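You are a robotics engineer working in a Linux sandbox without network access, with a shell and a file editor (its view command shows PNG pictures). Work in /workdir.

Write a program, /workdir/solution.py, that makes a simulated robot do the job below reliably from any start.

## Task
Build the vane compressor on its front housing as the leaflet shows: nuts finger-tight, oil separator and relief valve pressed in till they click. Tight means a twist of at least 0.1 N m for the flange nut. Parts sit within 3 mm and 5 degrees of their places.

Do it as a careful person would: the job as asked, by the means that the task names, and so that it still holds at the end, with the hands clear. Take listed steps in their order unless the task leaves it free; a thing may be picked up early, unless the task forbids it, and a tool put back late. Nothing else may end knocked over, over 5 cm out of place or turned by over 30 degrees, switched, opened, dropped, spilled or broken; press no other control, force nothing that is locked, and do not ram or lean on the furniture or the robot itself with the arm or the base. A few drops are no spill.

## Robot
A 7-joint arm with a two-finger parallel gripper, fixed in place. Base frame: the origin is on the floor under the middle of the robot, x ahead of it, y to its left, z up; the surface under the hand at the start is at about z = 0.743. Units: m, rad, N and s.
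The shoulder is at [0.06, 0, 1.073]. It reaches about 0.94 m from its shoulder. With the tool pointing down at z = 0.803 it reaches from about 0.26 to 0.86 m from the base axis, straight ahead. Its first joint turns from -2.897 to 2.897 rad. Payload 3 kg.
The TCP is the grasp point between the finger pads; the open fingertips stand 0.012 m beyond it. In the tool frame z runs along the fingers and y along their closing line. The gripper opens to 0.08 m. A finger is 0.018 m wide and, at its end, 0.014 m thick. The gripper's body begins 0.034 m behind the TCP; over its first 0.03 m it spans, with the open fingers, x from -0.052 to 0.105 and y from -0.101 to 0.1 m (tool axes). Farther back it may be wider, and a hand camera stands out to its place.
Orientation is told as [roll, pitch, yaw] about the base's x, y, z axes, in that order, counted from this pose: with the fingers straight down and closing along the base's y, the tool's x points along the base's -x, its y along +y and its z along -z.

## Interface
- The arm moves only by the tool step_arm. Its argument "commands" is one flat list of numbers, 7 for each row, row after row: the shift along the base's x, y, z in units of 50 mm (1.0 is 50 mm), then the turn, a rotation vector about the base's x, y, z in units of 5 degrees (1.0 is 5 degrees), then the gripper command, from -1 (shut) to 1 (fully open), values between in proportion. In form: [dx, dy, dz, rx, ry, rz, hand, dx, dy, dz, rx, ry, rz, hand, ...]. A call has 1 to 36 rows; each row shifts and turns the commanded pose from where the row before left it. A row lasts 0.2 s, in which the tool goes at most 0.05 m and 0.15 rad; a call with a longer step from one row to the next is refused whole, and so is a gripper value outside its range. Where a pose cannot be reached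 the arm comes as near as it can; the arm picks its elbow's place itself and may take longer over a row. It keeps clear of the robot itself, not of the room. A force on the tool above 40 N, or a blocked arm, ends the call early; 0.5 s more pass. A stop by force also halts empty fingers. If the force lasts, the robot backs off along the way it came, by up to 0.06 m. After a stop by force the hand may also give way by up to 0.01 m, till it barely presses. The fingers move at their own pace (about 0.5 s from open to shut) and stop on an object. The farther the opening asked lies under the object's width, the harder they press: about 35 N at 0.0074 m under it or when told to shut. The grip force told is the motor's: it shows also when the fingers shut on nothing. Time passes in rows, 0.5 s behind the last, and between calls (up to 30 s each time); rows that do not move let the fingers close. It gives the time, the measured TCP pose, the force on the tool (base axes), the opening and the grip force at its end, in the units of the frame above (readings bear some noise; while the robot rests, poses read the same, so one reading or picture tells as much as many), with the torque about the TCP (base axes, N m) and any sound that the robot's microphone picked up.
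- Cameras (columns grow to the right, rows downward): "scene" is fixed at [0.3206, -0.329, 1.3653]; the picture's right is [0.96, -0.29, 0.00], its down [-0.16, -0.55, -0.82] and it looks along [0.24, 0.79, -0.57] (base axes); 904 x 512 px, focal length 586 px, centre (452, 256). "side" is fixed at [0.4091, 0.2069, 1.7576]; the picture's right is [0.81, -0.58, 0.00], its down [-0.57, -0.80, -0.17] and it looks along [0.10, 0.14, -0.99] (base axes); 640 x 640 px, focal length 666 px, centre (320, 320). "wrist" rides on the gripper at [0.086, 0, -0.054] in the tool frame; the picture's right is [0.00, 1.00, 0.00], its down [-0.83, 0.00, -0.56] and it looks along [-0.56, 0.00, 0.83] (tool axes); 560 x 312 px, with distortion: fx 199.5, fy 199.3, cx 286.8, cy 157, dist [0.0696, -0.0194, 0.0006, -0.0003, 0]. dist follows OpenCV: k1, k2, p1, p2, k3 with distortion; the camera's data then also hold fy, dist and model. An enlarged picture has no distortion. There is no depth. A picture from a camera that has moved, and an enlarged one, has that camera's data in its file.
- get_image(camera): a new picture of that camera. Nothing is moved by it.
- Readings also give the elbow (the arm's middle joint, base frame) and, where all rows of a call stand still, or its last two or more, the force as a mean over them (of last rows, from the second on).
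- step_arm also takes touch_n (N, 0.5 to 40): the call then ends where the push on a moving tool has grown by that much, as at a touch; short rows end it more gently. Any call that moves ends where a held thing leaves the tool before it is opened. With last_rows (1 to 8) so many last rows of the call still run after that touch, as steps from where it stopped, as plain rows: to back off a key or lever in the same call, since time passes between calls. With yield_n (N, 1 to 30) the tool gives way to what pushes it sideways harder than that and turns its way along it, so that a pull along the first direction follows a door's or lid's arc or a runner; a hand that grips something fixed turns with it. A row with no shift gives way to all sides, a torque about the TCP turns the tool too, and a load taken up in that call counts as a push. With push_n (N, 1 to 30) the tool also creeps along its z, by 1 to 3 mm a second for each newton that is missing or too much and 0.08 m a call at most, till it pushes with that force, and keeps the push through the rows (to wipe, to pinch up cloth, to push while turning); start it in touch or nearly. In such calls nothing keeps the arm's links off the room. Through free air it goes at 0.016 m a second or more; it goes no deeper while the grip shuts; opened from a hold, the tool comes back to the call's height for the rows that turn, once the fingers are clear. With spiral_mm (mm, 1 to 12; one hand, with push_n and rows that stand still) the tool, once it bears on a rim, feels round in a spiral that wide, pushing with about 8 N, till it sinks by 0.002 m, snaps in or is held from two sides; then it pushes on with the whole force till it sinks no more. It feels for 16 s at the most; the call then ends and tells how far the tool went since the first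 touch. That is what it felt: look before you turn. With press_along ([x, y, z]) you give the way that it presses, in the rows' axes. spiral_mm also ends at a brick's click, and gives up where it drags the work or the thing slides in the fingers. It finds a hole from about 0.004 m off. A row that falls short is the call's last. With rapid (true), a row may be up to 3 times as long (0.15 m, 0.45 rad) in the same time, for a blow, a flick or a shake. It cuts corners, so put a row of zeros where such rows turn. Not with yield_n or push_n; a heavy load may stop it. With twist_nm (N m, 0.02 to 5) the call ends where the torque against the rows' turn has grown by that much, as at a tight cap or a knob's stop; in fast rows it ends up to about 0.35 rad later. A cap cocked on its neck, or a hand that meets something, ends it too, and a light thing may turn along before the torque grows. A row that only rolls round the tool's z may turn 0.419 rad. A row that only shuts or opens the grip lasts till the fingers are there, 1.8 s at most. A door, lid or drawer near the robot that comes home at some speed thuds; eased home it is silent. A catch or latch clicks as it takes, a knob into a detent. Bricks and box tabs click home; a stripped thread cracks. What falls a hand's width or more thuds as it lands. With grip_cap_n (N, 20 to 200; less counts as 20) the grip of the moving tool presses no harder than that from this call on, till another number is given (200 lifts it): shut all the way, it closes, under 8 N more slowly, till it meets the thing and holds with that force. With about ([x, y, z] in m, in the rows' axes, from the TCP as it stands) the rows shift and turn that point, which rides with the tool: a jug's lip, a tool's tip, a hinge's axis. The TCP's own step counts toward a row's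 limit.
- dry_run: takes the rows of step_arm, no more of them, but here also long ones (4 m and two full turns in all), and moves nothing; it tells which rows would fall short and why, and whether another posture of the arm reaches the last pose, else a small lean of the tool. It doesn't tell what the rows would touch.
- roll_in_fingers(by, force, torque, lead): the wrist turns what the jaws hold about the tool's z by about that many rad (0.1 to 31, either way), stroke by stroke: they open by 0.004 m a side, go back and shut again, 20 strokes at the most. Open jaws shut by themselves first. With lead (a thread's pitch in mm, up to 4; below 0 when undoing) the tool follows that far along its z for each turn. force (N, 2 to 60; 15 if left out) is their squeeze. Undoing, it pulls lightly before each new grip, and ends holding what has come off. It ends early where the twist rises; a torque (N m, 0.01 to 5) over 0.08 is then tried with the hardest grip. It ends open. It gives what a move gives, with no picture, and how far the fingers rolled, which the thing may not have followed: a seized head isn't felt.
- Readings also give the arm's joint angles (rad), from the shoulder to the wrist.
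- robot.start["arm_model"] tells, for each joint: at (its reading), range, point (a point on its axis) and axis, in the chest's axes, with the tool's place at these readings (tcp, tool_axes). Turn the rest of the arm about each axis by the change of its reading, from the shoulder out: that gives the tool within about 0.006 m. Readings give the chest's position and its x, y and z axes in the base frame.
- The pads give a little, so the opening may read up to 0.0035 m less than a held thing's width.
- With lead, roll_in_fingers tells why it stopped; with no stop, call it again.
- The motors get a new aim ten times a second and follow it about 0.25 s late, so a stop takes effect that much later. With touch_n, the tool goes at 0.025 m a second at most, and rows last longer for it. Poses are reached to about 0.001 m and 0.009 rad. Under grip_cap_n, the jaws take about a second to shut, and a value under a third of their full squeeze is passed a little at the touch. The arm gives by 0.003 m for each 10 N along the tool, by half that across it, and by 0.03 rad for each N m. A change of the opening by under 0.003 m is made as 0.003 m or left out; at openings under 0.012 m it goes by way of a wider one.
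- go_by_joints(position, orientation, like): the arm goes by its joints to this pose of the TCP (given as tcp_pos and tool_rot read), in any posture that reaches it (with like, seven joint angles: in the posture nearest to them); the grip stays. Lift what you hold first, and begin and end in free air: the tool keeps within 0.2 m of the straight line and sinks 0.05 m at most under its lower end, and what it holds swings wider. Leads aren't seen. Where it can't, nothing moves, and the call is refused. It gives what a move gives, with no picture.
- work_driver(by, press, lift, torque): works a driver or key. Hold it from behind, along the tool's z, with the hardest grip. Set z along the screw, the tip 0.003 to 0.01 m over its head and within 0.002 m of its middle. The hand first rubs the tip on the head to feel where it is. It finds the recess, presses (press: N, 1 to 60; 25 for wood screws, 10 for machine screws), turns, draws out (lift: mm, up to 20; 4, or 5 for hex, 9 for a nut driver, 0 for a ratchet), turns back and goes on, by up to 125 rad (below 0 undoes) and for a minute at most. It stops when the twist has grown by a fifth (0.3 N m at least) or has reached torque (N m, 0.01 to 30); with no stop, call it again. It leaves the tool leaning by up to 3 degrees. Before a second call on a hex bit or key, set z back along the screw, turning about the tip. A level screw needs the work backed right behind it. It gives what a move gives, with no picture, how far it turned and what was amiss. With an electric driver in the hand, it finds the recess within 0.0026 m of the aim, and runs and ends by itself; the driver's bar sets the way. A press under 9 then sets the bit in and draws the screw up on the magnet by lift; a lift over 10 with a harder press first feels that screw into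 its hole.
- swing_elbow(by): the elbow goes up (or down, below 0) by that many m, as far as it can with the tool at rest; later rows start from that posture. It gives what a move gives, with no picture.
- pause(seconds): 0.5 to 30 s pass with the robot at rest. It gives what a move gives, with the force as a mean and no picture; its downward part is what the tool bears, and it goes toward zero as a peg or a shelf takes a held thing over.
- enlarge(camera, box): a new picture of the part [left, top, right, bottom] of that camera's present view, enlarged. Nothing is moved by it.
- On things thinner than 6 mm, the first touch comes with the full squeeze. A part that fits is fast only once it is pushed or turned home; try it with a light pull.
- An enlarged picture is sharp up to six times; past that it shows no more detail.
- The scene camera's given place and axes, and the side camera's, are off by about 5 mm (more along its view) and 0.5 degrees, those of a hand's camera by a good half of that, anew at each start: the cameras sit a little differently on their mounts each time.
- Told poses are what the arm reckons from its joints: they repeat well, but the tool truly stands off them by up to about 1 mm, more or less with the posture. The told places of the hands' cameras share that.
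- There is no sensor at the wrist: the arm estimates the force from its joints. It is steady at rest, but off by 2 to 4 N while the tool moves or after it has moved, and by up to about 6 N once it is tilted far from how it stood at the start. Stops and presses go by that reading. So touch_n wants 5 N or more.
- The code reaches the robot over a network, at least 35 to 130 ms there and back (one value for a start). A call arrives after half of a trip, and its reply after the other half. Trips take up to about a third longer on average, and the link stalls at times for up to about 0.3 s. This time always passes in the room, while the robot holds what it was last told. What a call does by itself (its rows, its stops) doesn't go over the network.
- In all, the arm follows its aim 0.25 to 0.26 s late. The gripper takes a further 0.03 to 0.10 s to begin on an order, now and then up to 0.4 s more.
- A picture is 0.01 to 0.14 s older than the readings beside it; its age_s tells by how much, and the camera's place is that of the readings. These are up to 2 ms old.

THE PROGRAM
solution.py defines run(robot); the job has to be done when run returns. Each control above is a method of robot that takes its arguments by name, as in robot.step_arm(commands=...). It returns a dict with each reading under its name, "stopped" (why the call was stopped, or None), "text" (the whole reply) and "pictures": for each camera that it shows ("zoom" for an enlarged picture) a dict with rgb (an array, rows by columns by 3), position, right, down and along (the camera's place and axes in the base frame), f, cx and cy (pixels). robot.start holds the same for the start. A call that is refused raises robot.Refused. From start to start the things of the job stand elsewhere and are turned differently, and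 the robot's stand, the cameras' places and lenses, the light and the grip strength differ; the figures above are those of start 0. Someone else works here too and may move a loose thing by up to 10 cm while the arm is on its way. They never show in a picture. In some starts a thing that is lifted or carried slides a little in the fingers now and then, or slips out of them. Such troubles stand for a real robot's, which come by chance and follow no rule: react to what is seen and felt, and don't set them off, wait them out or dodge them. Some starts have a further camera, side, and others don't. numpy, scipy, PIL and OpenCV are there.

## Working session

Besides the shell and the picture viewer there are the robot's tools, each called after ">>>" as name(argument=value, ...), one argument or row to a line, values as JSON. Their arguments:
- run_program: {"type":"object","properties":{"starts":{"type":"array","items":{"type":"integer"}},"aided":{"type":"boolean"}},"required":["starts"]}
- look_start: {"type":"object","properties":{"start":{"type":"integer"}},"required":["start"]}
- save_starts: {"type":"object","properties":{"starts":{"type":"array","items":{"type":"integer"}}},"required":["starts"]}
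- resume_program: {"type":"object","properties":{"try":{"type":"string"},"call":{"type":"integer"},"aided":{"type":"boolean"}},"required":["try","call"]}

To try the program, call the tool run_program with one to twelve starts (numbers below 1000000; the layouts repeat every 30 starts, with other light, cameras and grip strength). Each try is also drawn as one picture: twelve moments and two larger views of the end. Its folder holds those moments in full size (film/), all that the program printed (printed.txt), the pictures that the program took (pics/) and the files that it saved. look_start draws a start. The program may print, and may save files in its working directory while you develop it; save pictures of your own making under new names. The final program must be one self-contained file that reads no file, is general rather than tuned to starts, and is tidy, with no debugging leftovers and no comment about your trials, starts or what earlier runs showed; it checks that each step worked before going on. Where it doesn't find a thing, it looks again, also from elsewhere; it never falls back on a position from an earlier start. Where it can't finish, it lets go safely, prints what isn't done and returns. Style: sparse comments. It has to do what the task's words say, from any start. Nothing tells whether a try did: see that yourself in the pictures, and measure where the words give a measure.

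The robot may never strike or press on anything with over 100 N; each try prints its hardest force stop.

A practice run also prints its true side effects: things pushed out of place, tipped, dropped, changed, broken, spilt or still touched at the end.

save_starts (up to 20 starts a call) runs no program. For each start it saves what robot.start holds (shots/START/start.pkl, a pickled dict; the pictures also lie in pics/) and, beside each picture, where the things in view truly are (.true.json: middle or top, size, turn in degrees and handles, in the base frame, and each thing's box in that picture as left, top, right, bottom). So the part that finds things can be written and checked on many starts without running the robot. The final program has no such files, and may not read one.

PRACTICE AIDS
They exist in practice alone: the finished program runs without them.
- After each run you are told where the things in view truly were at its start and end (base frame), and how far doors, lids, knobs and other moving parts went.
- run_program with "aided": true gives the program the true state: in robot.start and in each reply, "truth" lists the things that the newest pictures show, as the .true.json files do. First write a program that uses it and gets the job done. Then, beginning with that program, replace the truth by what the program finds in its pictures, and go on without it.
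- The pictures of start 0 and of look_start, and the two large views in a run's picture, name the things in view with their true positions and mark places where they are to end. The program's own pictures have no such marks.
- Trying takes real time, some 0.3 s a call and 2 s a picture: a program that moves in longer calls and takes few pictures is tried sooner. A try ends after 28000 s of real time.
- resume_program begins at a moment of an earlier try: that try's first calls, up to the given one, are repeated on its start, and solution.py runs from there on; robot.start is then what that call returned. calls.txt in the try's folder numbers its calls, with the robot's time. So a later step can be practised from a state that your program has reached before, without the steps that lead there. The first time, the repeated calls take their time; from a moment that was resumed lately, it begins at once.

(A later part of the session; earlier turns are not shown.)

```bash
cd /workdir && cat src/a_core.py src/b_parts.py src/c_vision.py
```

```text
"""Builds the vane compressor. Lengths are in mm, poses are 4x4 matrices in the base frame."""
import itertools
from collections import namedtuple
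from contextlib import suppress
from functools import cache, cached_property, lru_cache

import cv2
import numpy as np
from scipy.spatial import cKDTree
from scipy.spatial.transform import Rotation

DEG = np.pi / 180
EX, EY, EZ = np.eye(3)
norm = np.linalg.norm


def unit(v):
    return v / (norm(v, axis=-1, keepdims=True) + 1e-12)


def shift(x=0.0, y=0.0, z=0.0):
    pose = np.eye(4)
    pose[:3, 3] = x, y, z
    return pose


def turn(vector):
    pose = np.eye(4)
    pose[:3, :3] = cv2.Rodrigues(np.asarray(vector, float))[0]
    return pose


def spin(angle):
    return turn(EZ * angle)


def placed(pose, point):
    pose = pose.copy()
    pose[:3, 3] = point
    return pose


def inv(pose):
    back = np.eye(4)
    back[:3, :3] = pose[:3, :3].T
    back[:3, 3] = -pose[:3, 3] @ pose[:3, :3]
    return back


def apply(pose, points):
    return np.asarray(points) @ pose[:3, :3].T + pose[:3, 3]


def between(a, b):
    """Rotation vector that turns pose a into pose b."""
    return Rotation.from_matrix(b[:3, :3] @ a[:3, :3].T).as_rotvec()


def swing(a, b):
    """Shortest rotation vector that takes direction a to direction b."""
    axis = np.cross(a, b)
    return unit(axis) * np.arctan2(norm(axis), np.dot(a, b))


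def heading(v):
    return np.arctan2(v[1], v[0])


def polar(radius, angle):
    return np.array([radius * np.cos(angle), radius * np.sin(angle), 0.0])


def wrap(angle):
    return (angle + np.pi) % (2 * np.pi) - np.pi


def ramp(x, zero, one):
    return np.clip((x - zero) / (one - zero), 0, 1)


def lattice(*axes):
    return np.stack(np.meshgrid(*axes, indexing='ij'), -1).reshape(-1, len(axes))


def tilt(pose):
    return np.arccos(np.clip(pose[2, 2], -1, 1))


def about(point, rotation):
    return shift(*point) @ turn(rotation) @ shift(*-point)


# ---------------------------------------------------------------- shapes

STEEL, BLACK, RED, BRASS, BLUE, PALE, WOOD, UNPAINTED = range(8)
STUDS = [polar(41, a * DEG) for a in (55, 125, 220, 320)]
FACE_HEIGHT = 62.0
STUD_TOP = 61.4


def line_edge(a, b, step, radius=0.0, weight=1.0):
    """Edge samples as rows of point, tangent, rounding radius and weight."""
    a, b = np.array(a, float), np.array(b, float)
    n = max(1, round(norm(b - a) / step))
    points = a + (np.arange(n)[:, None] + 0.5) / n * (b - a)
    return np.hstack([points, np.tile([*unit(b - a), radius, weight], (n, 1))])


class Lathe:
    """Body of revolution; the profile lists (radius, z) from the bottom up."""

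    def __init__(self, profile, paint=STEEL, at=np.eye(4), stretch=1.0, weight=1.0):
        self.r, self.z = np.array(profile, float).T
        self.paint, self.at, self.stretch, self.weight = paint, at, stretch, weight
        wide = self.r.max() * stretch
        self.corners = lattice([-wide, wide], [-wide, wide], self.z[[0, -1]])

    def distance(self, x, y, z):
        side = np.hypot(x / self.stretch, y) - np.interp(z, self.z, self.r)
        return np.maximum(side, np.maximum(self.z[0] - z, z - self.z[-1]))

    def edges(self, step):
        for r, z in zip(self.r, self.z):
            a = np.linspace(0, 2 * np.pi, max(14, int(2 * np.pi * r / step)), endpoint=False)
            c, s, o = np.cos(a), np.sin(a), np.zeros_like(a)
            tangent = unit(np.c_[-s * self.stretch, c, o])
            yield np.c_[r * c * self.stretch, r * s, o + z, tangent, o, o + 1]
        for k in np.flatnonzero(np.diff(self.r) == 0):
            if self.stretch == 1:
                yield line_edge(EZ * self.z[k], EZ * self.z[k + 1], step, self.r[k])


class Box:
    def __init__(self, low, high, paint=STEEL, at=np.eye(4), radius=0.0, weight=1.0):
        self.half = np.subtract(high, low) / 2 - radius
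        self.at = at @ shift(*np.add(low, high) / 2)
        self.paint, self.radius, self.weight = paint, radius, weight
        self.corners = lattice(*[[-1, 1]] * 3) * (self.half + radius)

    def distance(self, *xyz):
        q = [abs(v) - h for v, h in zip(xyz, self.half)]
        outside = np.sqrt(sum(np.maximum(v, 0) ** 2 for v in q))
        return outside + np.minimum(np.maximum.reduce(q), 0) - self.radius

    def edges(self, step):
        for a, b in itertools.combinations(lattice(*[[-1, 1]] * 3), 2):
            if (a != b).sum() == 1:
                yield line_edge(a * self.half, b * self.half, step, self.radius)


class Hexagon:
    def __init__(self, flats, low, high, paint=STEEL, at=np.eye(4), weight=1.0):
        self.half, self.low, self.high = flats / 2, low, high
        self.paint, self.at, self.weight = paint, at, weight
        self.ring = [polar(self.half / np.cos(30 * DEG), k * 60 * DEG) for k in range(7)]
        self.corners = np.array([p + EZ * z for p in self.ring for z in (low, high)])

    def distance(self, x, y, z):
        side = np.maximum(abs(y), abs(y) / 2 + abs(x) * np.cos(30 * DEG)) - self.half
        return np.maximum(side, np.maximum(self.low - z, z - self.high))

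    def edges(self, step):
        for a, b in zip(self.ring, self.ring[1:]):
            yield line_edge(a + EZ * self.low, a + EZ * self.high, step * 2)
            for z in (self.low, self.high):
                yield line_edge(a + EZ * z, b + EZ * z, step)


class ArcMark:
    """One of the two black ports on the housing's face."""
    paint, weight, half = BLACK, 2.0, 15.7 * DEG
    corners = lattice([26, 33], [-9, 9], [-1, 0.3])

    def __init__(self, angle):
        self.at = spin(angle)

    def distance(self, x, y, z):
        return np.maximum.reduce([abs(np.hypot(x, y) - 30) - 2.85, (abs(np.arctan2(y, x)) - self.half) * 30,
                                  z - 0.3, -1 - z])

    def edges(self, step):
        rim = [polar(r, a * self.half) + 0.3 * EZ for r, way in ((27.15, 1), (32.85, -1))
               for a in np.linspace(-way, way, 7)]
        return [line_edge(a, b, step / 2) for a, b in zip(rim, rim[1:] + rim[:1])]


class Shape:
    """Solids less holes. fold: turns about z that look alike (0: any); two_way: either end may be up."""

    def __init__(self, name, solids, holes=(), fold=1, two_way=False):
        self.name, self.solids, self.holes = name, list(solids), list(holes)
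        self.fold, self.two_way = fold, two_way
        corners = np.vstack([apply(s.at, s.corners) for s in self.solids])
        self.low, self.high = corners.min(0), corners.max(0)
        self.middle = (self.low + self.high) / 2
        self.size = (self.high - self.low).max()
        self.radius = norm(self.high - self.low) / 2
        self.aspects = {}

    @staticmethod
    def distances(bodies, points):
        return [b.distance(*np.moveaxis(apply(inv(b.at), points), -1, 0)) for b in bodies]

    def distance(self, points):
        solid = np.minimum.reduce(self.distances(self.solids, points))
        return np.maximum.reduce([solid] + [-d for d in self.distances(self.holes, points)])

    @cached_property
    def edges(self):
        rows = []
        for body in self.solids + self.holes:
            for e in body.edges(self.size ** 0.75 / 9):
                if body.weight and not (body in self.holes and e[0, 6]):
                    rows.append(np.c_[apply(body.at, e[:, :3]), e[:, 3:6] @ body.at[:3, :3].T,
                                      e[:, 6], e[:, 7] * body.weight])
        rows = np.vstack(rows)
        return np.vstack([rows, rows[rows[:, 6] > 0] * [1, 1, 1, 1, 1, 1, -1, 1]])

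    @cached_property
    def skin(self):
        """Surface samples in random order, as rows of point, normal and paint."""
        step = np.clip(self.size / 80, 0.9, 4.0)
        points = lattice(*[np.arange(a - step / 3, b + step, step) for a, b in zip(self.low, self.high)])
        points = np.vstack([c[abs(self.distance(c)) < step / 2] for c in np.array_split(points, 20)])
        normals = unit(np.column_stack([self.distance(points + e) - self.distance(points - e)
                                        for e in np.eye(3) * 0.02]))
        points -= normals * self.distance(points)[:, None]
        bodies = self.solids + [hole for hole in self.holes if hole.paint == UNPAINTED]
        paints = np.array([b.paint for b in bodies])[np.abs(self.distances(bodies, points)).argmin(0)]
        return np.random.default_rng(0).permutation(np.c_[points, normals, paints])

    @cached_property
    def paint(self):
        return np.bincount(self.skin[:, 6].astype(int))[:UNPAINTED].argmax()

    @cached_property
    def feelers(self):
        points = np.vstack([self.edges[:, :3], self.skin[:500, :3]] + [apply(s.at, s.corners) for s in self.solids])
        return points[abs(self.distance(points)) < 0.3]

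    def nearest(self, points, limit):
        points = points[((points > self.low - limit) & (points < self.high + limit)).all(1)]
        return min(self.distance(points).min(), limit) if len(points) else limit

    def lowest(self, pose):
        return (self.feelers @ pose[2, :3]).min() + pose[2, 3]

    def hides(self, points, eye):
        """Which points this shape hides from the eye, all in its own frame."""
        rays = unit(eye - points)
        mid = ((self.middle - points) * rays).sum(1)
        half = np.sqrt(np.maximum(self.radius ** 2 - ((self.middle - points) ** 2).sum(1) + mid ** 2, 0))
        near, far = np.maximum(mid - half, 0), np.minimum(mid + half, norm(eye - points, axis=1))
        hidden = far > near
        if hidden.any():
            steps = near[hidden, None] + (far - near)[hidden, None] * np.linspace(0, 1, 28) ** 1.7
            probes = points[hidden, None] + rays[hidden, None] * steps[..., None]
            hidden[hidden] = self.distance(probes.reshape(-1, 3)).reshape(steps.shape).min(1) < -0.12
        return hidden

    def aspect(self, eye):
        """Edge and skin samples that show from about this eye."""
        ray = eye - self.middle
        key = (*np.round(unit(ray) * 16), round(np.log(norm(ray)) * 5))
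        if key not in self.aspects:
            points = outline(self.edges, eye)
            real = abs(self.distance(points)) < 0.1
            edges = self.edges[real][~self.hides(points[real], eye)]
            skin = self.skin[:700]
            skin = skin[((unit(eye - skin[:, :3]) * skin[:, 3:6]).sum(1) > 0.3) & (skin[:, 6] != UNPAINTED)]
            self.aspects[key] = edges, skin[~self.hides(skin[:, :3], eye)]
        return self.aspects[key]

    def twins(self, count=24):
        """Poses in which the shape covers itself."""
        n = self.fold or count
        poses = [spin(2 * np.pi * k / n) for k in range(n)]
        if self.two_way:
            poses += [p @ shift(z=self.high[2]) @ turn(EY * np.pi) for p in poses]
        return poses


def outline(edges, eye):
    """Moves the samples of rounded edges to where the eye sees their rim."""
    return edges[:, :3] + edges[:, 6:7] * unit(np.cross(edges[:, 3:6], eye - edges[:, :3]))


def rod(radius, low, high, paint=STEEL, where=(0, 0), **more):
    return Lathe([(radius, low), (radius, high)], paint, shift(*where), **more)


SLEEVE_HOLES = [(0, 39.6), (0, -39.6)]
SEPARATOR_PORT, VALVE_PORT = (0, 34), (0, -35)
SLOT_PITCH = 72 * DEG
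LEAFLET_LEAN = 27 * DEG
TRAY_TOP = 18.0

HOUSING = Shape(
    'front housing',
    [rod(50, -15.6, 0), rod(30, -52, -15.6, BLUE, weight=0), ArcMark(20 * DEG), ArcMark(200 * DEG),
     Box((-69.5, -64.5, -62), (69.5, 64.5, -52), BLUE, weight=0.3)]
    + [rod(3.62, 0, 46.7, UNPAINTED, p) for p in STUDS]
    + [Lathe([(4, 46.7), (4, STUD_TOP - 1), (3.2, STUD_TOP)], STEEL, shift(*p), weight=0.5) for p in STUDS]
    + [rod(7, -52, -46, STEEL, p, weight=0) for p in lattice([-59, 59], [-54, 54])],
    [rod(12.15, -15.5, 0.01)])
BEARING = Shape(
    'needle bearing', [Lathe([(11.1, 0), (12, 0.9), (12, 14.6), (11.1, 15.5)])],
    [Lathe([(8.95, -0.01), (8.25, 0.7), (8.25, 14.8), (8.95, 15.51)])], fold=0, two_way=True)
CYLINDER = Shape(
    'oval cylinder', [rod(49.9, 0, 40)],
    [rod(28, -0.01, 40.01, stretch=1.25)] + [rod(4.5, -0.01, 40.01, where=p) for p in STUDS]
    + [rod(6.85, -0.01, 40.01, where=p) for p in SLEEVE_HOLES], two_way=True)
ROTOR = Shape(
    'slotted rotor',
    [rod(7, 0, 14, BLACK), rod(8, 14, 38), rod(27.4, 38, 77.5), Lathe([(8, 77.5), (8, 102.2), (6.2, 104)])],
    [Box((8, 5.7, 37.99), (30, 10.3, 77.51), at=spin(k * SLOT_PITCH), weight=2) for k in range(5)], fold=5)
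VANE = Shape('vane', [Box((-8, -2, 0), (8, 2, 39.4), BLACK, radius=0.9)], fold=2, two_way=True)
SLEEVE = Shape(
    'valve sleeve', [Lathe([(5.5, 0), (6.5, 1), (6.5, 38.4), (5.5, 39.4)], BRASS)],
    [rod(4.75, -0.01, 39.41, UNPAINTED)], fold=0, two_way=True)
PLATE = Shape(
    'end plate', [rod(50, 0, 14), rod(18, 14, 25.5)],
    [rod(12.25, 10, 25.51), rod(9, -0.01, 10.01, weight=0), rod(5.8, -0.01, 14.01, where=SEPARATOR_PORT),
     rod(4.25, -0.01, 14.01, where=VALVE_PORT)] + [rod(4.5, -0.01, 14.01, where=p) for p in STUDS])
NUT = Shape(
    'flange nut', [Lathe([(8, 0), (8.48, 0.5), (8.48, 2), (8, 2.5)]), Hexagon(12.85, 2.5, 18)],
    [rod(4.4, -0.01, 18.01)], fold=6)
VALVE = Shape(
    'relief valve',
    [rod(4, 0, 8, UNPAINTED), Hexagon(14, 8, 18, UNPAINTED, spin(30 * DEG), weight=0.5),
     Lathe([(7, 18), (7, 36.5), (5.5, 38)], RED)], fold=6)
SEPARATOR = Shape(
    'oil separator',
    [rod(5.5, 0, 8, UNPAINTED), rod(11, 8, 16, BLACK), rod(11, 16, 23, UNPAINTED),
     Lathe([(11, 23), (11, 41.5), (8.5, 44)], BLACK)], fold=0)
RACKED = {VANE: [(-57, 26 * k, 5) for k in range(-2, 3)], VALVE: [(-7, -44, 10)], SEPARATOR: [(55, -43.5, 10)]}
TRAY = Shape(
    'tray', [Box((-83, -72.6, 0), (113, 73.7, TRAY_TOP), PALE), rod(16.8, TRAY_TOP, 42, BLACK, (67.2, 30.8))],
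    [rod(6.75, 5, TRAY_TOP + 0.01, where=(-7, y)) for y in (8.55, 52.55)]
    + [Box((-9.7, -3.5, -1), (9.7, 3.5, 14), at=shift(*p), weight=0) for p in RACKED[VANE]]
    + [rod(7, 9, TRAY_TOP + 1, where=p[:2], weight=0) for p in RACKED[VALVE] + RACKED[SEPARATOR]])
LEAFLET = Shape('leaflet', [Box((-210, 0, 0), (210, 3, 297), PALE, turn(-EX * LEAFLET_LEAN))])

FINGERTIP = 12.5
FINGER = Shape('finger', [
    Box((-8.8, 0, -5.5), (8.8, 14.2, FINGERTIP)), Box((-10.5, 4, -36), (10.5, 26, -23)),
    Box((-10, -7, -21), (10, 0, 0), at=shift(0, 14.2, -5.5) @ turn(EX * 34 * DEG))])
HAND = Shape('hand', [
    Box((-19.5, -101, -62), (19.5, 101, -34), radius=4), Box((-29, -103, -104), (29, 103, -54), radius=10),
    Box((-52, -21, -100), (-25, 21, -52)), Box((-32, -95, -150), (32, 0, -104)), rod(50, -270, -104),
    Box((-13, -14, -13), (13, 14, 13), at=shift(87, 0, -58) @ turn(-EY * 34 * DEG)),
    Box((-70, -7, -8), (0, 7, 8), at=shift(87, 0, -60) @ turn(-EY * 28 * DEG))])
FOREARM = Shape('forearm', [Box((-52, -85, -52), (300, 85, 52), radius=48)])


def fingers(tool, gap):
    return [(FINGER, tool @ spin(side) @ shift(y=gap / 2)) for side in (0, np.pi)]


# ---------------------------------------------------------------- vision

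RESTING = np.array([30, 30, 0.01, 1e-5, 1e-5, 1.0])
SIDEWAYS = np.array([0.01, 30, 0.01, 1e-5, 1e-5, 1.0])
< truncated lines 364-390 >
...lf.centre = picture['f'], np.array([picture['cx'], picture['cy']]) - 0.5
        self.extent = np.array(self.rgb.shape[1::-1])
        self.screens = list(screens)

    @property
    def pose(self):
        return self.told @ self.camera.mount

    @property
    def eye(self):
        return self.pose[:3, 3]

    def project(self, points):
        q = apply(inv(self.pose), points)
        return q[..., :2] / np.maximum(q[..., 2:], 1) * self.f + self.centre

    def shows(self, pixels, margin=2):
        return ((pixels > margin) & (pixels < self.extent - 1 - margin)).all(-1)

    def at_height(self, pixel, z):
        ray = self.pose[:3, :3] @ np.append((pixel - self.centre) / self.f, 1)
        return self.eye + ray * (z - self.eye[2]) / min(ray[2], -1e-3)

    def pixel_size(self, point):
        return max(apply(inv(self.pose), point)[2], 1) / self.f

    @cached_property
    def gradients(self):
        return structure(self.rgb, 0.8)

    @cached_property
    def paints(self):
        return paint_maps(cv2.GaussianBlur(self.rgb, (0, 0), 0.7)).astype(np.float16)

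    @cached_property
    def wood(self):
        size = int(self.f / 25) | 1
        return cv2.morphologyEx((self.paints[WOOD] > 0.5).astype(np.uint8), cv2.MORPH_OPEN, np.ones((size, size)))

    def stray_paint(self, paint, screens):
        """Where the picture shows this paint on none of the known things."""
        known = np.zeros(self.rgb.shape[:2], np.uint8)
        patches = [(shape.skin[shape.skin[:, 6] == paint, :3], pose) for shape, pose in screens]
        for points, pose in patches + [(shape.feelers, pose) for shape, pose in self.screens]:
            if len(points):
                cv2.fillConvexPoly(known, cv2.convexHull(self.project(apply(pose, points)).astype(np.int32)), 1)
        return cv2.GaussianBlur(self.paints[paint] * (1 - 0.75 * cv2.dilate(known, np.ones((5, 5)))), (0, 0), 1.5)

    @lru_cache(6)
    def layers(self, level):
        """Edge maps by direction, then paint maps, of the picture shrunk by sqrt(2) ** level."""
        scale = 2 ** (-level / 2)
        rgb = cv2.resize(self.rgb, None, fx=scale, fy=scale, interpolation=cv2.INTER_AREA)
        tensor = structure(rgb, 0.5)
        maps = np.array([edge_strength(tensor, polar(1, np.pi * k / BINS)) for k in range(BINS)], np.float32)
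        maps = np.array([cv2.GaussianBlur(m / (m + 5), (0, 0), 0.6) for m in maps])
        maps -= 0.5 * np.roll(maps, BINS // 2, 0)
        return np.concatenate([maps, paint_maps(rgb)])

    def features(self, shape, pose, screens=None):
        """Edge and skin samples of a shape that this view can see, in the shape's frame."""
        eye = apply(inv(pose), self.eye)
        edges, skin = shape.aspect(eye)
        rays = unit(skin[:, :3] - eye)
        mirrored = rays - 2 * skin[:, 3:6] * (rays * skin[:, 3:6]).sum(1, keepdims=True)
        # Steel looks grey only where it mirrors the ceiling.
        skin = skin[(skin[:, 6] != STEEL) | (mirrored @ pose[2, :3] > 0.2)]
        if screens is not None:
            points = apply(pose, np.vstack([outline(edges, eye), skin[:, :3]]))
            points += unit(self.eye - points) * 1.5
            seen = self.shows(self.project(points))
            for other, where in self.screens + list(screens):
                seen[seen] = ~other.hides(apply(inv(where), points[seen]), apply(inv(where), self.eye))
            edges, skin = edges[seen[:len(edges)]], skin[seen[len(edges):]]
        return edges, skin

    def trace(self, edges, pose):
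        """Points, pixels and pixel normals of edge samples."""
        points = apply(pose, outline(edges, apply(inv(pose), self.eye)))
        pixels = self.project(points)
        along = unit(self.project(points + 0.1 * edges[:, 3:6] @ pose[:3, :3].T) - pixels)
        return points, pixels, along[:, ::-1] * [1, -1]

    def probe(self, pixels, normals, spread):
        """Offset to the picture's edges near each pixel, and how well they agree with it."""
        steps = np.arange(-np.ceil(5 * spread) - 1, np.ceil(5 * spread) + 2) / 2
        at = (pixels[:, None] + normals[:, None] * steps[:, None]).astype(np.float32)
        tensor = cv2.remap(self.gradients, at[..., 0], at[..., 1], cv2.INTER_CUBIC)
        g = edge_strength(tensor, normals[:, None])
        left, mid, right = g[:, :-2], g[:, 1:-1], g[:, 2:]
        offset = steps[1:-1] + np.clip(0.25 * (right - left) / np.maximum(2 * mid - left - right, 1e-3), -1, 1)
        weight = (mid > left) * (mid >= right) * mid ** 2 / (mid ** 2 + 9) * np.exp(-0.5 * (offset / spread) ** 2)
        pull = weight ** 2 * np.sqrt(mid)
        return (pull * offset).sum(1) / (pull.sum(1) + 1e-9), weight.max(1)


def structure(rgb, blur):
    image = cv2.GaussianBlur(np.sqrt(rgb + 6) * 16, (0, 0), blur)
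    gx, gy = (cv2.Scharr(image, -1, *d, scale=1 / 32) for d in ((1, 0), (0, 1)))
    return np.dstack([(gx * gx).sum(2), (gx * gy).sum(2), (gy * gy).sum(2)])


def edge_strength(tensor, normal):
    xx, xy, yy = np.moveaxis(tensor, -1, 0)
    across = xx * normal[..., 0] ** 2 + 2 * xy * normal[..., 0] * normal[..., 1] + yy * normal[..., 1] ** 2
    return np.sqrt(np.maximum(across - 3 * abs(xx + yy - across), 0))


def paint_maps(rgb):
    r, g, b = np.moveaxis(np.log(rgb + 6), -1, 0)
    value, warm, red = rgb.max(2), r - b, r - g
    grey = ramp(warm, 0.55, 0.35) * ramp(warm, -0.7, -0.45)
    return np.array([
        grey * ramp(value, 30, 50),
        ramp(value, 75, 50) * ramp(abs(warm), 0.8, 0.5),
        ramp(red, 0.7, 1.0) * ramp(g - b, 0.7, 0.4),
        ramp(g - b, 0.7, 0.95) * ramp(red, -0.1, 0.05),
        ramp(warm, -0.5, -0.9),
        grey * ramp(value, 60, 90),
        ramp(warm, 0.35, 0.5) * ramp(g - b, 0.95, 0.8) * ramp(red, 0.6, 0.5) * ramp(red, 0.08, 0.16)
        * ramp(value, 35, 50)], np.float32)


def refine(shape, pose, views, slack=RESTING, frame=np.eye(4), screens=(), spread=1.5, camera=None):
    """Draws the shape onto the pictures' edges. slack: how far it may shift and turn, in the axes of frame."""
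    axes = frame[:3, :3]
    prior = 1 / np.r_[slack, [3, 3, 4, 0.01, 0.01, 0.01]] ** 2
    moved = np.zeros(12)
    for k, width in enumerate(np.r_[np.geomspace(spread, 0.25, 9), 0.2, 0.2]):
        if k % 4 == 0:
            samples = [view.features(shape, pose, screens)[0] for view in views]
        pivot = apply(pose, shape.middle)
        normal, rhs = np.diag(prior), -prior * moved
        for view, edges in zip(views, samples):
            if len(edges) < 5:
                continue
            points, pixels, normals = view.trace(edges, pose)
            sigma = np.clip(width / view.pixel_size(pivot), 0.8, 16)
            offset, weight = view.probe(pixels, normals, sigma)
            q = apply(inv(view.pose), points)
            in_camera = np.c_[normals, -(normals * q[:, :2]).sum(1) / q[:, 2]] * view.f / q[:, 2:]
            in_base = in_camera @ view.pose[:3, :3].T
            jacobian = np.c_[in_base @ axes, np.cross(points - pivot, in_base) @ axes,
                             np.c_[-in_camera, np.cross(in_camera, q)] * (camera is not None)]
            weight = weight * edges[:, 7] / sigma ** 2
            normal += jacobian.T @ (jacobian * weight[:, None])
            rhs += jacobian.T @ (offset * weight)
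        step = np.linalg.solve(normal, rhs)
        moved += step
        pose = shift(*pivot + axes @ step[:3]) @ turn(axes @ step[3:6]) @ shift(*-pivot) @ pose
        if camera:
            camera.mount = camera.mount @ shift(*step[6:9]) @ turn(step[9:])
    return pose


def evidence(shape, pose, views, screens=()):
    """Shares of the shape's edges and paint that the pictures confirm, and the share of it in sight."""
    sums = np.zeros(5)
    for view in views:
        edges, skin = view.features(shape, pose, screens)
        sums[4] += view.features(shape, pose)[0][:, 7].sum()
        if len(edges):
            _, pixels, normals = view.trace(edges, pose)
            spread = np.clip(0.22 / view.pixel_size(apply(pose, shape.middle)), 0.8, 8)
            sums[:2] += view.probe(pixels, normals, spread)[1] @ edges[:, 7], edges[:, 7].sum()
        u, v = np.round(view.project(apply(pose, skin[:, :3]))).astype(int).T
        sums[2:4] += view.paints[skin[:, 6].astype(int), v, u].sum(dtype=float), len(skin)
    return sums[0] / (sums[1] + 3), sums[2] / (sums[3] + 0.5), sums[1] / (sums[4] + 1)


def match(shape, pose, views, screens=()):
    edges, paint, _ = evidence(shape, pose, views, screens)
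    return edges * (0.3 + 0.7 * ramp(paint, 0.1, 0.6))


def bare_share(points, views, screens=()):
    """For each point, the share of pictures that show the bare table there; a half where none shows it."""
    bare, seen = np.zeros((2, len(points)))
    for view in views:
        pixels = view.project(points)
        shown = view.shows(pixels)
        for shape, pose in view.screens + list(screens):
            shown[shown] = ~shape.hides(apply(inv(pose), points[shown]), apply(inv(pose), view.eye))
        u, v = np.round(pixels[shown]).astype(int).T
        bare[shown] += view.wood[v, u]
        seen += shown
    return (bare + 0.1) / (seen + 0.2)


def scan(shape, view, stances, around, reach):
    """Slides the shape, in each stance (a pose over the origin), across the picture; best poses first."""
    height = np.mean([apply(s, shape.middle)[2] for s in stances])
    middle = view.at_height(view.extent / 2, height)
    wanted = np.clip(shape.size / 45, 0.55, 6.0)
    level = max(0, round(2 * np.log2(wanted / view.pixel_size(middle))))
    scale = 2 ** (-level / 2)
    half = int(np.clip(min(0.05, 9 / shape.size) * view.f * scale, 3, 16))
    pad = 2 * half + 1
    layers = np.pad(view.layers(level), ((0, 0), (pad, pad), (pad, pad)))
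    _, rows, columns = layers.shape
    slides = lattice(*[np.arange(-half, half + 1)] * 2)
    offsets = slides @ [1, columns]
    stances = [s for k in range(4) for s in stances[k::4]]
    found = []
    for pixel in lattice(*[np.arange(half, n * scale + half, pad) / scale for n in view.extent]):
        spot = view.at_height(pixel, height)
        size = view.pixel_size(spot) / scale
        if norm(spot[:2] - around[:2]) > reach + 2 * half * size:
            continue
        u, v = (pixel * scale).astype(int) + pad
        r = int(half + 0.5 * shape.size / size)
        if layers[BINS + shape.paint, max(v - r, 0):v + r, max(u - r, 0):u + r].sum() < 0.03 * (shape.size / size) ** 2:
            continue
        best, top = [], 0
        for count, stance in enumerate(stances):
            if count > 3 + len(stances) / 4 and top < 0.3:
                break
            centre = apply(stance, shape.middle)
            pose = shift(*view.at_height(pixel, centre[2]) - centre) @ stance
            edges, skin = view.features(shape, pose)
            edges, skin = edges[::len(edges) // 130 + 1], skin[:30]
            _, pixels, normals = view.trace(edges, pose)
            layer = np.r_[np.round(heading(normals.T) / np.pi * BINS) % BINS, BINS + skin[:, 6]]
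            pixels = np.vstack([pixels, view.project(apply(pose, skin[:, :3]))])
            cells = np.clip(np.round((pixels + 0.5) * scale - 0.5) + pad, half, [columns - half - 1, rows - half - 1])
            index = (layer * rows * columns + cells @ [1, columns]).astype(int)
            weights = np.r_[edges[:, 7] / (edges[:, 7].sum() + 1), np.full(len(skin), 0.3 / (len(skin) + 1))]
            scores = weights.astype(np.float32) @ layers.take(index[:, None] + offsets)
            k = scores.argmax()
            top = max(top, scores[k])
            spot = view.at_height(pixel + slides[k] / scale, centre[2])
            if norm(spot[:2] - around[:2]) < reach:
                best.append((scores[k], spot, shift(*spot - centre) @ stance))
        found += sorted(best, key=lambda c: -c[0])[:6]
    chosen = []
    for score, spot, pose in sorted(found, key=lambda c: -c[0]):
        rivals = [p for s, p in chosen if norm(spot - s) < 0.3 * shape.size]
        if score > 0.22 and len(rivals) < 4 and all(norm(between(pose, p)) > 0.6 for p in rivals):
            chosen.append((spot, pose))
            yield pose


def headings(shape, stance, fold=1):
    """The stance at every heading that looks different."""
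    span = np.ptp(apply(stance, shape.skin[:300, :3])[:, :2], axis=0).max()
    count = int(np.ceil(min(60, span * 1.5) / fold)) if fold else 1
    return [spin(2 * np.pi * k / count / max(fold, 1)) @ stance for k in range(count)]


def upright(shape, z):
    return headings(shape, shift(z=z), shape.fold)


def best_of(scored):
    return max(scored, key=lambda c: c[0], default=(0, None))


def detect(shape, view, stances, around, reach, slack=RESTING, screens=(), keep=4, allowed=lambda pose: True):
    """Scored poses of the shape in one picture, best first."""
    poses = [refine(shape, p, [view], slack, screens=screens, spread=max(1.0, shape.size / 35))
             for p in itertools.islice(filter(allowed, scan(shape, view, stances, around, reach)), keep)]
    return sorted(((match(shape, p, [view], screens), p) for p in poses), key=lambda c: -c[0])


def detect_askew(shape, views, spots, screens):
    """Scored poses, at any slant near one of the spots, in which the shape covers stray paint of its colour."""
    maps = [view.stray_paint(shape.paint, screens) for view in views]
    samples = shape.skin[shape.skin[:, 6] == shape.paint][:50, :3]
    middle, random = samples.mean(0), np.random.default_rng(0)

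    def cover(points):
        total, count = np.zeros((2, *points.shape[:-1]))
        for view, stray in zip(views, maps):
            pixels = view.project(points)
            shown = view.shows(pixels)
            u, v = np.round(pixels[shown]).astype(int).T
            total[shown] += stray[v, u]
            count += shown
        return total / (count + 0.5)

    votes, found = cover(spots), []
    while votes.max() > 0.5 and len(found) < 30:
        spot = spots[votes.argmax()]
        votes[norm(spots - spot, axis=1) < 0.7 * shape.size] = 0
        turns, places = Rotation.random(60, random_state=0).as_matrix(), np.tile(spot, (60, 1))
        scores = np.zeros(60)
        for step in np.geomspace(6, 0.5, 150):
            new_turns = Rotation.from_rotvec(random.normal(0, step / 20, (60, 3))).as_matrix() @ turns
            new_places = places + random.normal(0, step / 2, (60, 3))
            new = cover((samples - middle) @ new_turns.transpose(0, 2, 1) + new_places[:, None]).mean(1)
            better = new > scores
            turns[better], places[better], scores[better] = new_turns[better], new_places[better], new[better]
        for k in np.argsort(-scores)[:5]:
            pose = shift(*places[k]) @ turn(Rotation.from_matrix(turns[k]).as_rotvec()) @ shift(*-middle)
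            pose = refine(shape, pose, views, LOOSE, screens=screens, spread=2.5)
            found.append((match(shape, pose, views, screens), pose))
    return found
```

```bash
cd /workdir && sed -n 1,40p src/c_vision.py
```

```text
# ---------------------------------------------------------------- vision

RESTING = np.array([30, 30, 0.01, 1e-5, 1e-5, 1.0])
SIDEWAYS = np.array([0.01, 30, 0.01, 1e-5, 1e-5, 1.0])
LEVEL = np.array([30, 30, 20, 1e-5, 1e-5, 1.0])
LOOSE = np.array([30, 30, 8, 0.3, 0.3, 1.0])
FIXED = np.full(6, 1e-5)
BINS = 8
BEECH = np.array([160.0, 122, 76])


class Camera:
    """What sets a camera apart: mount corrects its told pose, gain its colours."""

    def __init__(self, picture):
        self.mount = np.eye(4)
        pixels = np.asarray(picture['rgb'], float).reshape(-1, 3)
        wood = pixels[(pixels[:, 0] > 1.4 * pixels[:, 2]) & (pixels[:, 1] > 40)]
        self.gain = BEECH / np.median(wood, axis=0) if len(wood) > 2000 else np.ones(3)


class View:
    """One undistorted picture; screens are (shape, pose) pairs that stand in its way."""

    def __init__(self, picture, camera, screens=()):
        self.camera = camera
        self.rgb = (picture['rgb'] * camera.gain).astype(np.float32)
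        self.told = shift(*np.array(picture['position']) * 1000)
        axes = np.column_stack([picture[k] for k in ('right', 'down', 'along')])
        self.told[:3, :3] = Rotation.from_matrix(axes).as_matrix()
        self.f, self.centre = picture['f'], np.array([picture['cx'], picture['cy']]) - 0.5
        self.extent = np.array(self.rgb.shape[1::-1])
        self.screens = list(screens)

    @property
    def pose(self):
        return self.told @ self.camera.mount
```

```bash
cd /workdir && cat src/d_arm.py src/e_bench.py
```

```text
# ---------------------------------------------------------------- arm

DOWN = np.diag([-1.0, 1, -1, 1])
SHOULDER = np.array([60.0, 0, 1073])
WRIST_CAMERA = np.array([[0, -0.827, -0.562, 85], [1, 0, 0, 0], [0, -0.562, 0.827, -55], [0, 0, 0, 1]])
MID_TWIST, TWIST_RANGE = 0.8, 2.7
STIFFNESS = 3.4


class Setback(Exception):
    """A step went wrong and may be tried again."""


class Slipped(Setback):
    """The part is not where it should be."""


class Blocked(Setback):
    """The robot ended a move early."""


class Unfinished(Exception):
    """The job cannot go on."""


def tool_pose(point, yaw, lean=np.zeros(3)):
    return shift(*point) @ turn(lean) @ spin(yaw) @ DOWN


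def posture(tool):
    """The tool's lean, the arm's azimuth and the wrist's twist against it."""
    lean = swing(-EZ, tool[:3, 2])
    azimuth = heading(apply(tool, -207 * EZ) - SHOULDER)
    yaw = heading(-(turn(-lean) @ tool)[:3, 0])
    return lean, azimuth, wrap(yaw - azimuth - MID_TWIST) + MID_TWIST


def wrist_of(tool, lean, azimuth):
    return apply(tool, -207 * EZ) - apply(turn(lean), polar(88, azimuth))


def forearm(tool):
    wrist = wrist_of(tool, *posture(tool)[:2])
    back = SHOULDER - wrist
    bend = np.arccos(np.clip((back @ back + 393 ** 2 - 327 ** 2) / (2 * 393 * norm(back)), -1, 1))
    return shift(*wrist) @ spin(heading(back)) @ turn(-EY * (np.arcsin(unit(back)[2]) + 0.7 * bend))


def strain(tool):
    """0 where the arm is at ease, over 1 where it cannot hold the pose."""
    lean, azimuth, twist = posture(tool)
    wrist = wrist_of(tool, lean, azimuth) - SHOULDER
    sideways = abs(lean @ polar(1, azimuth))
    return max(0, (norm(wrist) - 674) / 40, (260 - norm(wrist[:2])) / 80,
               (abs(twist - MID_TWIST) + 0.5 * sideways - TWIST_RANGE) / 0.3 + 1)


def glide(a, b, step, turn_step=0.13, eased=True):
    """Poses from a to b, turning the wrist the way that its joint allows."""
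    (lean_a, *yaw_a), (lean_b, *yaw_b) = posture(a), posture(b)
    yaw_a, yaw_b = sum(yaw_a), sum(yaw_b)
    need = max(norm(b[:3, 3] - a[:3, 3]) / step, (abs(yaw_b - yaw_a) + norm(lean_b - lean_a)) / turn_step)
    speeds = np.ones(max(1, int(np.ceil(need))))
    if eased and need > 0.6:
        speeds = np.r_[0.4, speeds, 0.3]
    return [tool_pose(a[:3, 3] + s * (b[:3, 3] - a[:3, 3]), yaw_a + s * (yaw_b - yaw_a),
                      lean_a + s * (lean_b - lean_a)) for s in np.cumsum(speeds) / speeds.sum()]


class Arm:
    """The robot's moves. aim is the commanded pose; grasp is the tool's pose in the frame of the held thing."""

    def __init__(self, robot, bench):
        self.robot, self.bench, self.reading = robot, bench, robot.start
        self.aim, self.opening = self.pose, self.gap
        self.camera = self.held = self.grasp = None
        self.held_gap = 0.0
        self.clicks = 0
        self.out_of_reach = []

    @property
    def pose(self):
        rotation = Rotation.from_euler('xyz', self.reading['tool_rot']).as_rotvec()
        return shift(*np.array(self.reading['tcp_pos']) * 1000) @ turn(rotation) @ DOWN

    @property
    def gap(self):
        return self.reading['finger_gap'] * 1000

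    @property
    def force(self):
        return np.array(self.reading['ft_force'])

    @property
    def load_pose(self):
        return self.pose @ inv(self.grasp)

    def rows(self, start, poses):
        hand = float(np.clip(self.opening / 40 - 1, -1, 1))
        return [float(v) for a, b in zip([start] + poses, poses)
                for v in (*(b[:3, 3] - a[:3, 3]) / 50, *between(a, b) / (5 * DEG), hand)]

    def can_follow(self, poses):
        if all(strain(p) < 0.2 and norm(posture(p)[0]) < 0.2 for p in poses):
            return True
        try:
            reply = self.robot.dry_run(commands=self.rows(self.aim, poses[::-max(2, len(poses) // 30 + 1)][::-1]))
        except self.robot.Refused:
            note('dry run refused')  #DBG
            return False
        if 'would fall short' in reply: note('dry', reply['text'][:200], desc(poses[-1]), np.array(posture(poses[-1])[0]), posture(poses[-1])[1:], strain(poses[-1]))  #DBG
        return 'would fall short' not in reply

    def reaches(self, tool):
        if not self.can_follow(glide(self.aim, shift(z=40) @ tool, 40, 0.2, False) + [tool]):
            self.out_of_reach.append(tool)
        return not self.fails_at(tool)

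    def fails_at(self, tool):
        return any(norm(tool[:3, 3] - p[:3, 3]) < 30 and norm(between(tool, p)) < 0.15 for p in self.out_of_reach)

    def take(self, reading):
        self.reading = reading
        self.clicks += any(sound in str(reading.get('heard')) for sound in ('click', 'snap'))
        if reading.get('heard'): note('heard', reading['heard'])  #DBG

    def follow(self, poses, **options):
        """Runs one row for each pose; True if a touch ended it."""
        for k in range(0, len(poses), 36):
            start, batch = self.aim, poses[k:k + 36]
            self.take(self.robot.step_arm(commands=self.rows(start, batch), **options))
            why = self.reading['stopped'] or ''
            touched = 'as was asked' in why
            if touched:
                way = unit(batch[-1][:3, 3] - start[:3, 3])
                self.aim = shift(*way * (way @ (self.pose[:3, 3] - batch[-1][:3, 3]))) @ batch[-1]
            else:
                self.aim = self.pose if why else batch[-1]
            if self.held and ('left the tool' in why or self.gap < 0.4 * self.held_gap):
                raise Slipped(f'the {self.held.shape.name} slipped out of the fingers')
            if touched:
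                return True
            if why:
                raise Blocked(why)
        return False

    def move(self, goal, step=40, **options):
        return self.follow(glide(self.aim, goal, step, eased=not options), **options)

    def nudge(self, vector, step=15, **options):
        return self.move(shift(*vector) @ self.aim, step, **options)

    def travel(self, goal, opening=None):
        """Goes up, across and down to the goal; the fingers take the new opening once they are up."""
        opening = self.opening if opening is None else opening
        for ascent, rest in self.bench.routes(self.aim, goal, self.gap if self.held else opening, self.held, self.grasp):
            if self.can_follow(ascent + rest):
                if opening != self.opening:
                    self.follow(ascent)
                    self.opening, ascent = opening, []
                self.follow(ascent + rest)
                if norm(self.pose[:3, 3] - goal[:3, 3]) > 3 or norm(between(self.pose, goal)) > 0.02:
                    note('off course', (self.pose - goal)[:3, 3], between(self.pose, goal))  #DBG
                    self.aim = self.pose
                    self.move(goal, 15)
                return
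        raise Setback('no free way for the arm')

    def settle(self, goal, point=np.zeros(3), tolerance=0.6, tries=4):
        """Steers till a point that rides with the tool is where the goal pose has it."""
        self.follow(glide(self.aim, goal, 12) + [goal])
        for k in range(tries):
            miss, twist = apply(goal, point) - apply(self.pose, point), between(self.pose, goal)
            twist *= norm(twist) > 0.009
            if norm(miss * [1, 1, 0.6]) < tolerance + 0.06 * k and not twist.any():
                break
            miss -= np.cross(twist, goal[:3, :3] @ point)
            self.aim = placed(turn(-0.8 * twist) @ self.aim, self.aim[:3, 3] - 0.75 * miss)
            self.follow([goal] * 2)
        note('  settled', k, apply(self.pose, point) - apply(goal, point), between(goal, self.pose) * 100)  #DBG

    def press(self, force):
        """Pushes down, giving way sideways, till the tool stands under the force or a part clicks; returns that pose."""
        bias, top, clicks = self.force * [1, 1, 0], self.pose[2, 3], self.clicks
        reached, still = self.pose, False
        for _ in range(16):
            load = self.force - bias
            note('  press', round(reached[2, 3] - top, 1), round(reached[2, 3] - self.aim[2, 3], 1), self.force, round(self.gap, 1))  #DBG
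            if still and (load[2] > force - 2 or self.clicks > clicks) or reached[2, 3] < top - 45:
                break
            down = np.clip((force - load[2]) / STIFFNESS, still, 5)
            step = np.append(np.clip(load[:2] * 0.12, -1, 1), -down)
            try:
                self.follow([shift(*step * share) @ self.aim for share in (0.35, 0.7, 1)])
            except Blocked:
                return min(reached, self.pose, key=lambda p: p[2, 3])
            reached, still = self.pose, reached[2, 3] - self.pose[2, 3] < 0.2
        self.move(placed(self.aim, self.pose[:3, 3]), 6)
        return reached

    def feel_in(self):
        with suppress(Blocked):
            self.follow([self.aim] * 2, push_n=8, spiral_mm=3, press_along=[0, 0, -1])
        note('spiral', self.reading['text'][-330:])  #DBG
        self.aim = self.pose

    def grip(self, opening):
        self.opening = opening
        self.follow([self.aim])

    def roll(self, angle, opening):
        """Sets the jaws, then turns about the tool's own axis."""
        self.opening = opening
        self.follow([self.aim @ spin(a) for a in np.linspace(0, angle, int(abs(angle) / 0.415) + 2)])

    def look(self, point, radius):
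        """A wrist picture of the ball round a point."""
        q = apply(inv(self.pose @ WRIST_CAMERA), point)
        ray = q[:2] / max(q[2], 20)
        spread = min(ray @ ray, 2)
        centre = ray * 199.5 * (1 + 0.07 * spread - 0.02 * spread ** 2) + [287, 157]
        half = np.clip(radius / max(q[2], 20) * 210, 26, 156) * np.array([560 / 312, 1])
        centre = np.clip(centre, half, [560, 312] - half)
        box = [int(round(v)) for v in (*centre - half, *centre + half)]
        picture = self.robot.enlarge(camera='wrist', box=box)['pictures']['zoom']
        self.camera = self.camera or Camera(picture)
        return View(picture, self.camera, fingers(self.pose, self.gap))


# ---------------------------------------------------------------- bench

AMPLE = 10.0


class Thing:
    """loose: still to be fitted; slack: still to be pressed or screwed home once it is on its seat."""

    def __init__(self, shape, pose, loose=True):
        self.shape, self.pose, self.loose = shape, pose, loose
        self.slack = shape in (BEARING, NUT, VALVE, SEPARATOR)
        self.setbacks = 0

    @property
    def centre(self):
        return apply(self.pose, self.shape.middle)


def nearest_twin(shape, pose, like):
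    """The pose that looks the same and is turned least from another."""
    pose = min((pose @ twin for twin in shape.twins()), key=lambda p: -np.trace(p[:3, :3].T @ like[:3, :3]))
    return pose if shape.fold else pose @ spin(between(pose, like) @ pose[:3, 2])


def spacing(a, pose_a, b, pose_b, limit=AMPLE):
    if norm(apply(pose_a, a.middle) - apply(pose_b, b.middle)) > a.radius + b.radius + limit:
        return limit
    relative = inv(pose_b) @ pose_a
    return a.nearest(apply(inv(relative), b.feelers), b.nearest(apply(relative, a.feelers), limit))


class Bench:
    """What is known to stand where."""

    def __init__(self):
        self.table = 743.0
        self.things = []
        self.clutter = np.zeros((0, 3))

    def add(self, shape, pose, loose=True):
        self.things.append(Thing(shape, pose, loose))
        self.explain_clutter(self.things[-1])
        return self.things[-1]

    def explain_clutter(self, thing):
        feet = apply(inv(thing.pose), self.clutter * [1, 1, 0] + EZ * (self.table + 5))
        self.clutter = self.clutter[thing.shape.distance(feet) > 28]

    def loose(self, shape):
        return [t for t in self.things if t.shape is shape and t.loose]

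    def others(self, *skip):
        return [(t.shape, t.pose) for t in self.things if t not in skip]

    def room(self, shape, pose, skip=(), limit=AMPLE):
        room = min(shape.lowest(pose) - self.table, limit)
        for other, where in self.others(*skip):
            if room > 0:
                room = spacing(shape, pose, other, where, room)
        return room

    def clutter_room(self, tool, gap):
        bodies = [(HAND, tool)] + fingers(tool, gap)
        return min(shape.nearest(apply(inv(pose), self.clutter), 30) for shape, pose in bodies)

    def hand_room(self, tool, gap, skip=()):
        """Least free space round the hand; its body has to keep more than its fingers."""
        room = self.room(HAND, tool, skip, 1.5 * AMPLE) / 1.5
        for shape, pose in fingers(tool, gap):
            if room > 0:
                room = self.room(shape, pose, skip, room)
        if room > 0 and tool[2, 2] > -0.97:
            room = self.room(FOREARM, forearm(tool), skip, room + 10) - 10
        return room

    def routes(self, start, goal, gap, held=None, grasp=None):
        """Free paths over everything on the table, as the poses of the way up and those of the rest."""
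        def lowest(tool):
            bodies = [(HAND, tool)] + fingers(tool, gap) + ([(held.shape, tool @ inv(grasp))] if held else [])
            return min(shape.lowest(pose) for shape, pose in bodies)

        def room(tool):
            space = self.hand_room(tool, gap, [held])
            return self.room(held.shape, tool @ inv(grasp), [held], space) if held else space

        far = norm(goal[:2, 3] - start[:2, 3]) > 60
        hang = max(p[2, 3] - lowest(p) for p in [start] + glide(start, goal, 200, 0.3))
        base = max(start[2, 3], goal[2, 3], self.table + hang + (150 if held else 135) if far else 0)
        need = min(AMPLE, room(goal), max(room(start), 3)) - 1.5
        most = max(1, strain(start), strain(goal)) + 0.1
        step = 30 if held else 45
        for rise, pull in [(0, 0), (25, 0), (50, 0), (25, 70), (90, 0), (70, 140), (150, 70)]:
            corners = [placed(p, [*p[:2, 3], base + rise]) for p in (start, goal)]
            if pull:
                corners[1:1] = [shift(*polar(-pull, heading(p[:3, 3]))) @ p for p in corners]
            legs = [(a, b) for a, b in zip([start] + corners, corners + [goal]) if not np.allclose(a, b, atol=1e-3)]
            checked = [p for a, b in legs if a is not start for p in glide(a, b, 22, 0.2, False)]
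            if all(strain(p) < most and room(p) > need for p in checked):
                yield ([p for a, b in legs if a is start for p in glide(a, b, step)],
                       [p for a, b in legs if a is not start for p in glide(a, b, step)] + [goal])

    def viewpoints(self, point, distance, yaw, skip=()):
        """Tool poses that show a point to the wrist camera, those near a wanted yaw first."""
        outward = -polar(1, heading(point - SHOULDER) + np.pi / 2)
        target = apply(WRIST_CAMERA, distance * unit(np.array([0, -0.25, 1])))
        options = []
        for swerve, lean, back in itertools.product(np.arange(-6, 6) * 30 * DEG, (0, 0.15, 0.3, 0.5), (0, 40, 90)):
            tool = tool_pose(point, yaw + swerve, outward * lean) @ shift(*-target - back * EZ)
            if strain(tool) < 0.9:
                options.append((abs(swerve) + 2 * lean + back / 60, tool))
        for _, tool in sorted(options, key=lambda o: o[0]):
            if (self.hand_room(tool, 80) > 9 and self.clutter_room(tool, 80) > 20
                    and self.in_sight(point, tool, skip)):
                yield tool

    def in_sight(self, point, tool, skip=()):
        eye = apply(tool, WRIST_CAMERA[:3, 3])
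        spot = (point + 12 * unit(eye - point))[None]
        return not any(shape.hides(apply(inv(pose), spot), apply(inv(pose), eye))[0] for shape, pose in self.others(*skip))
```

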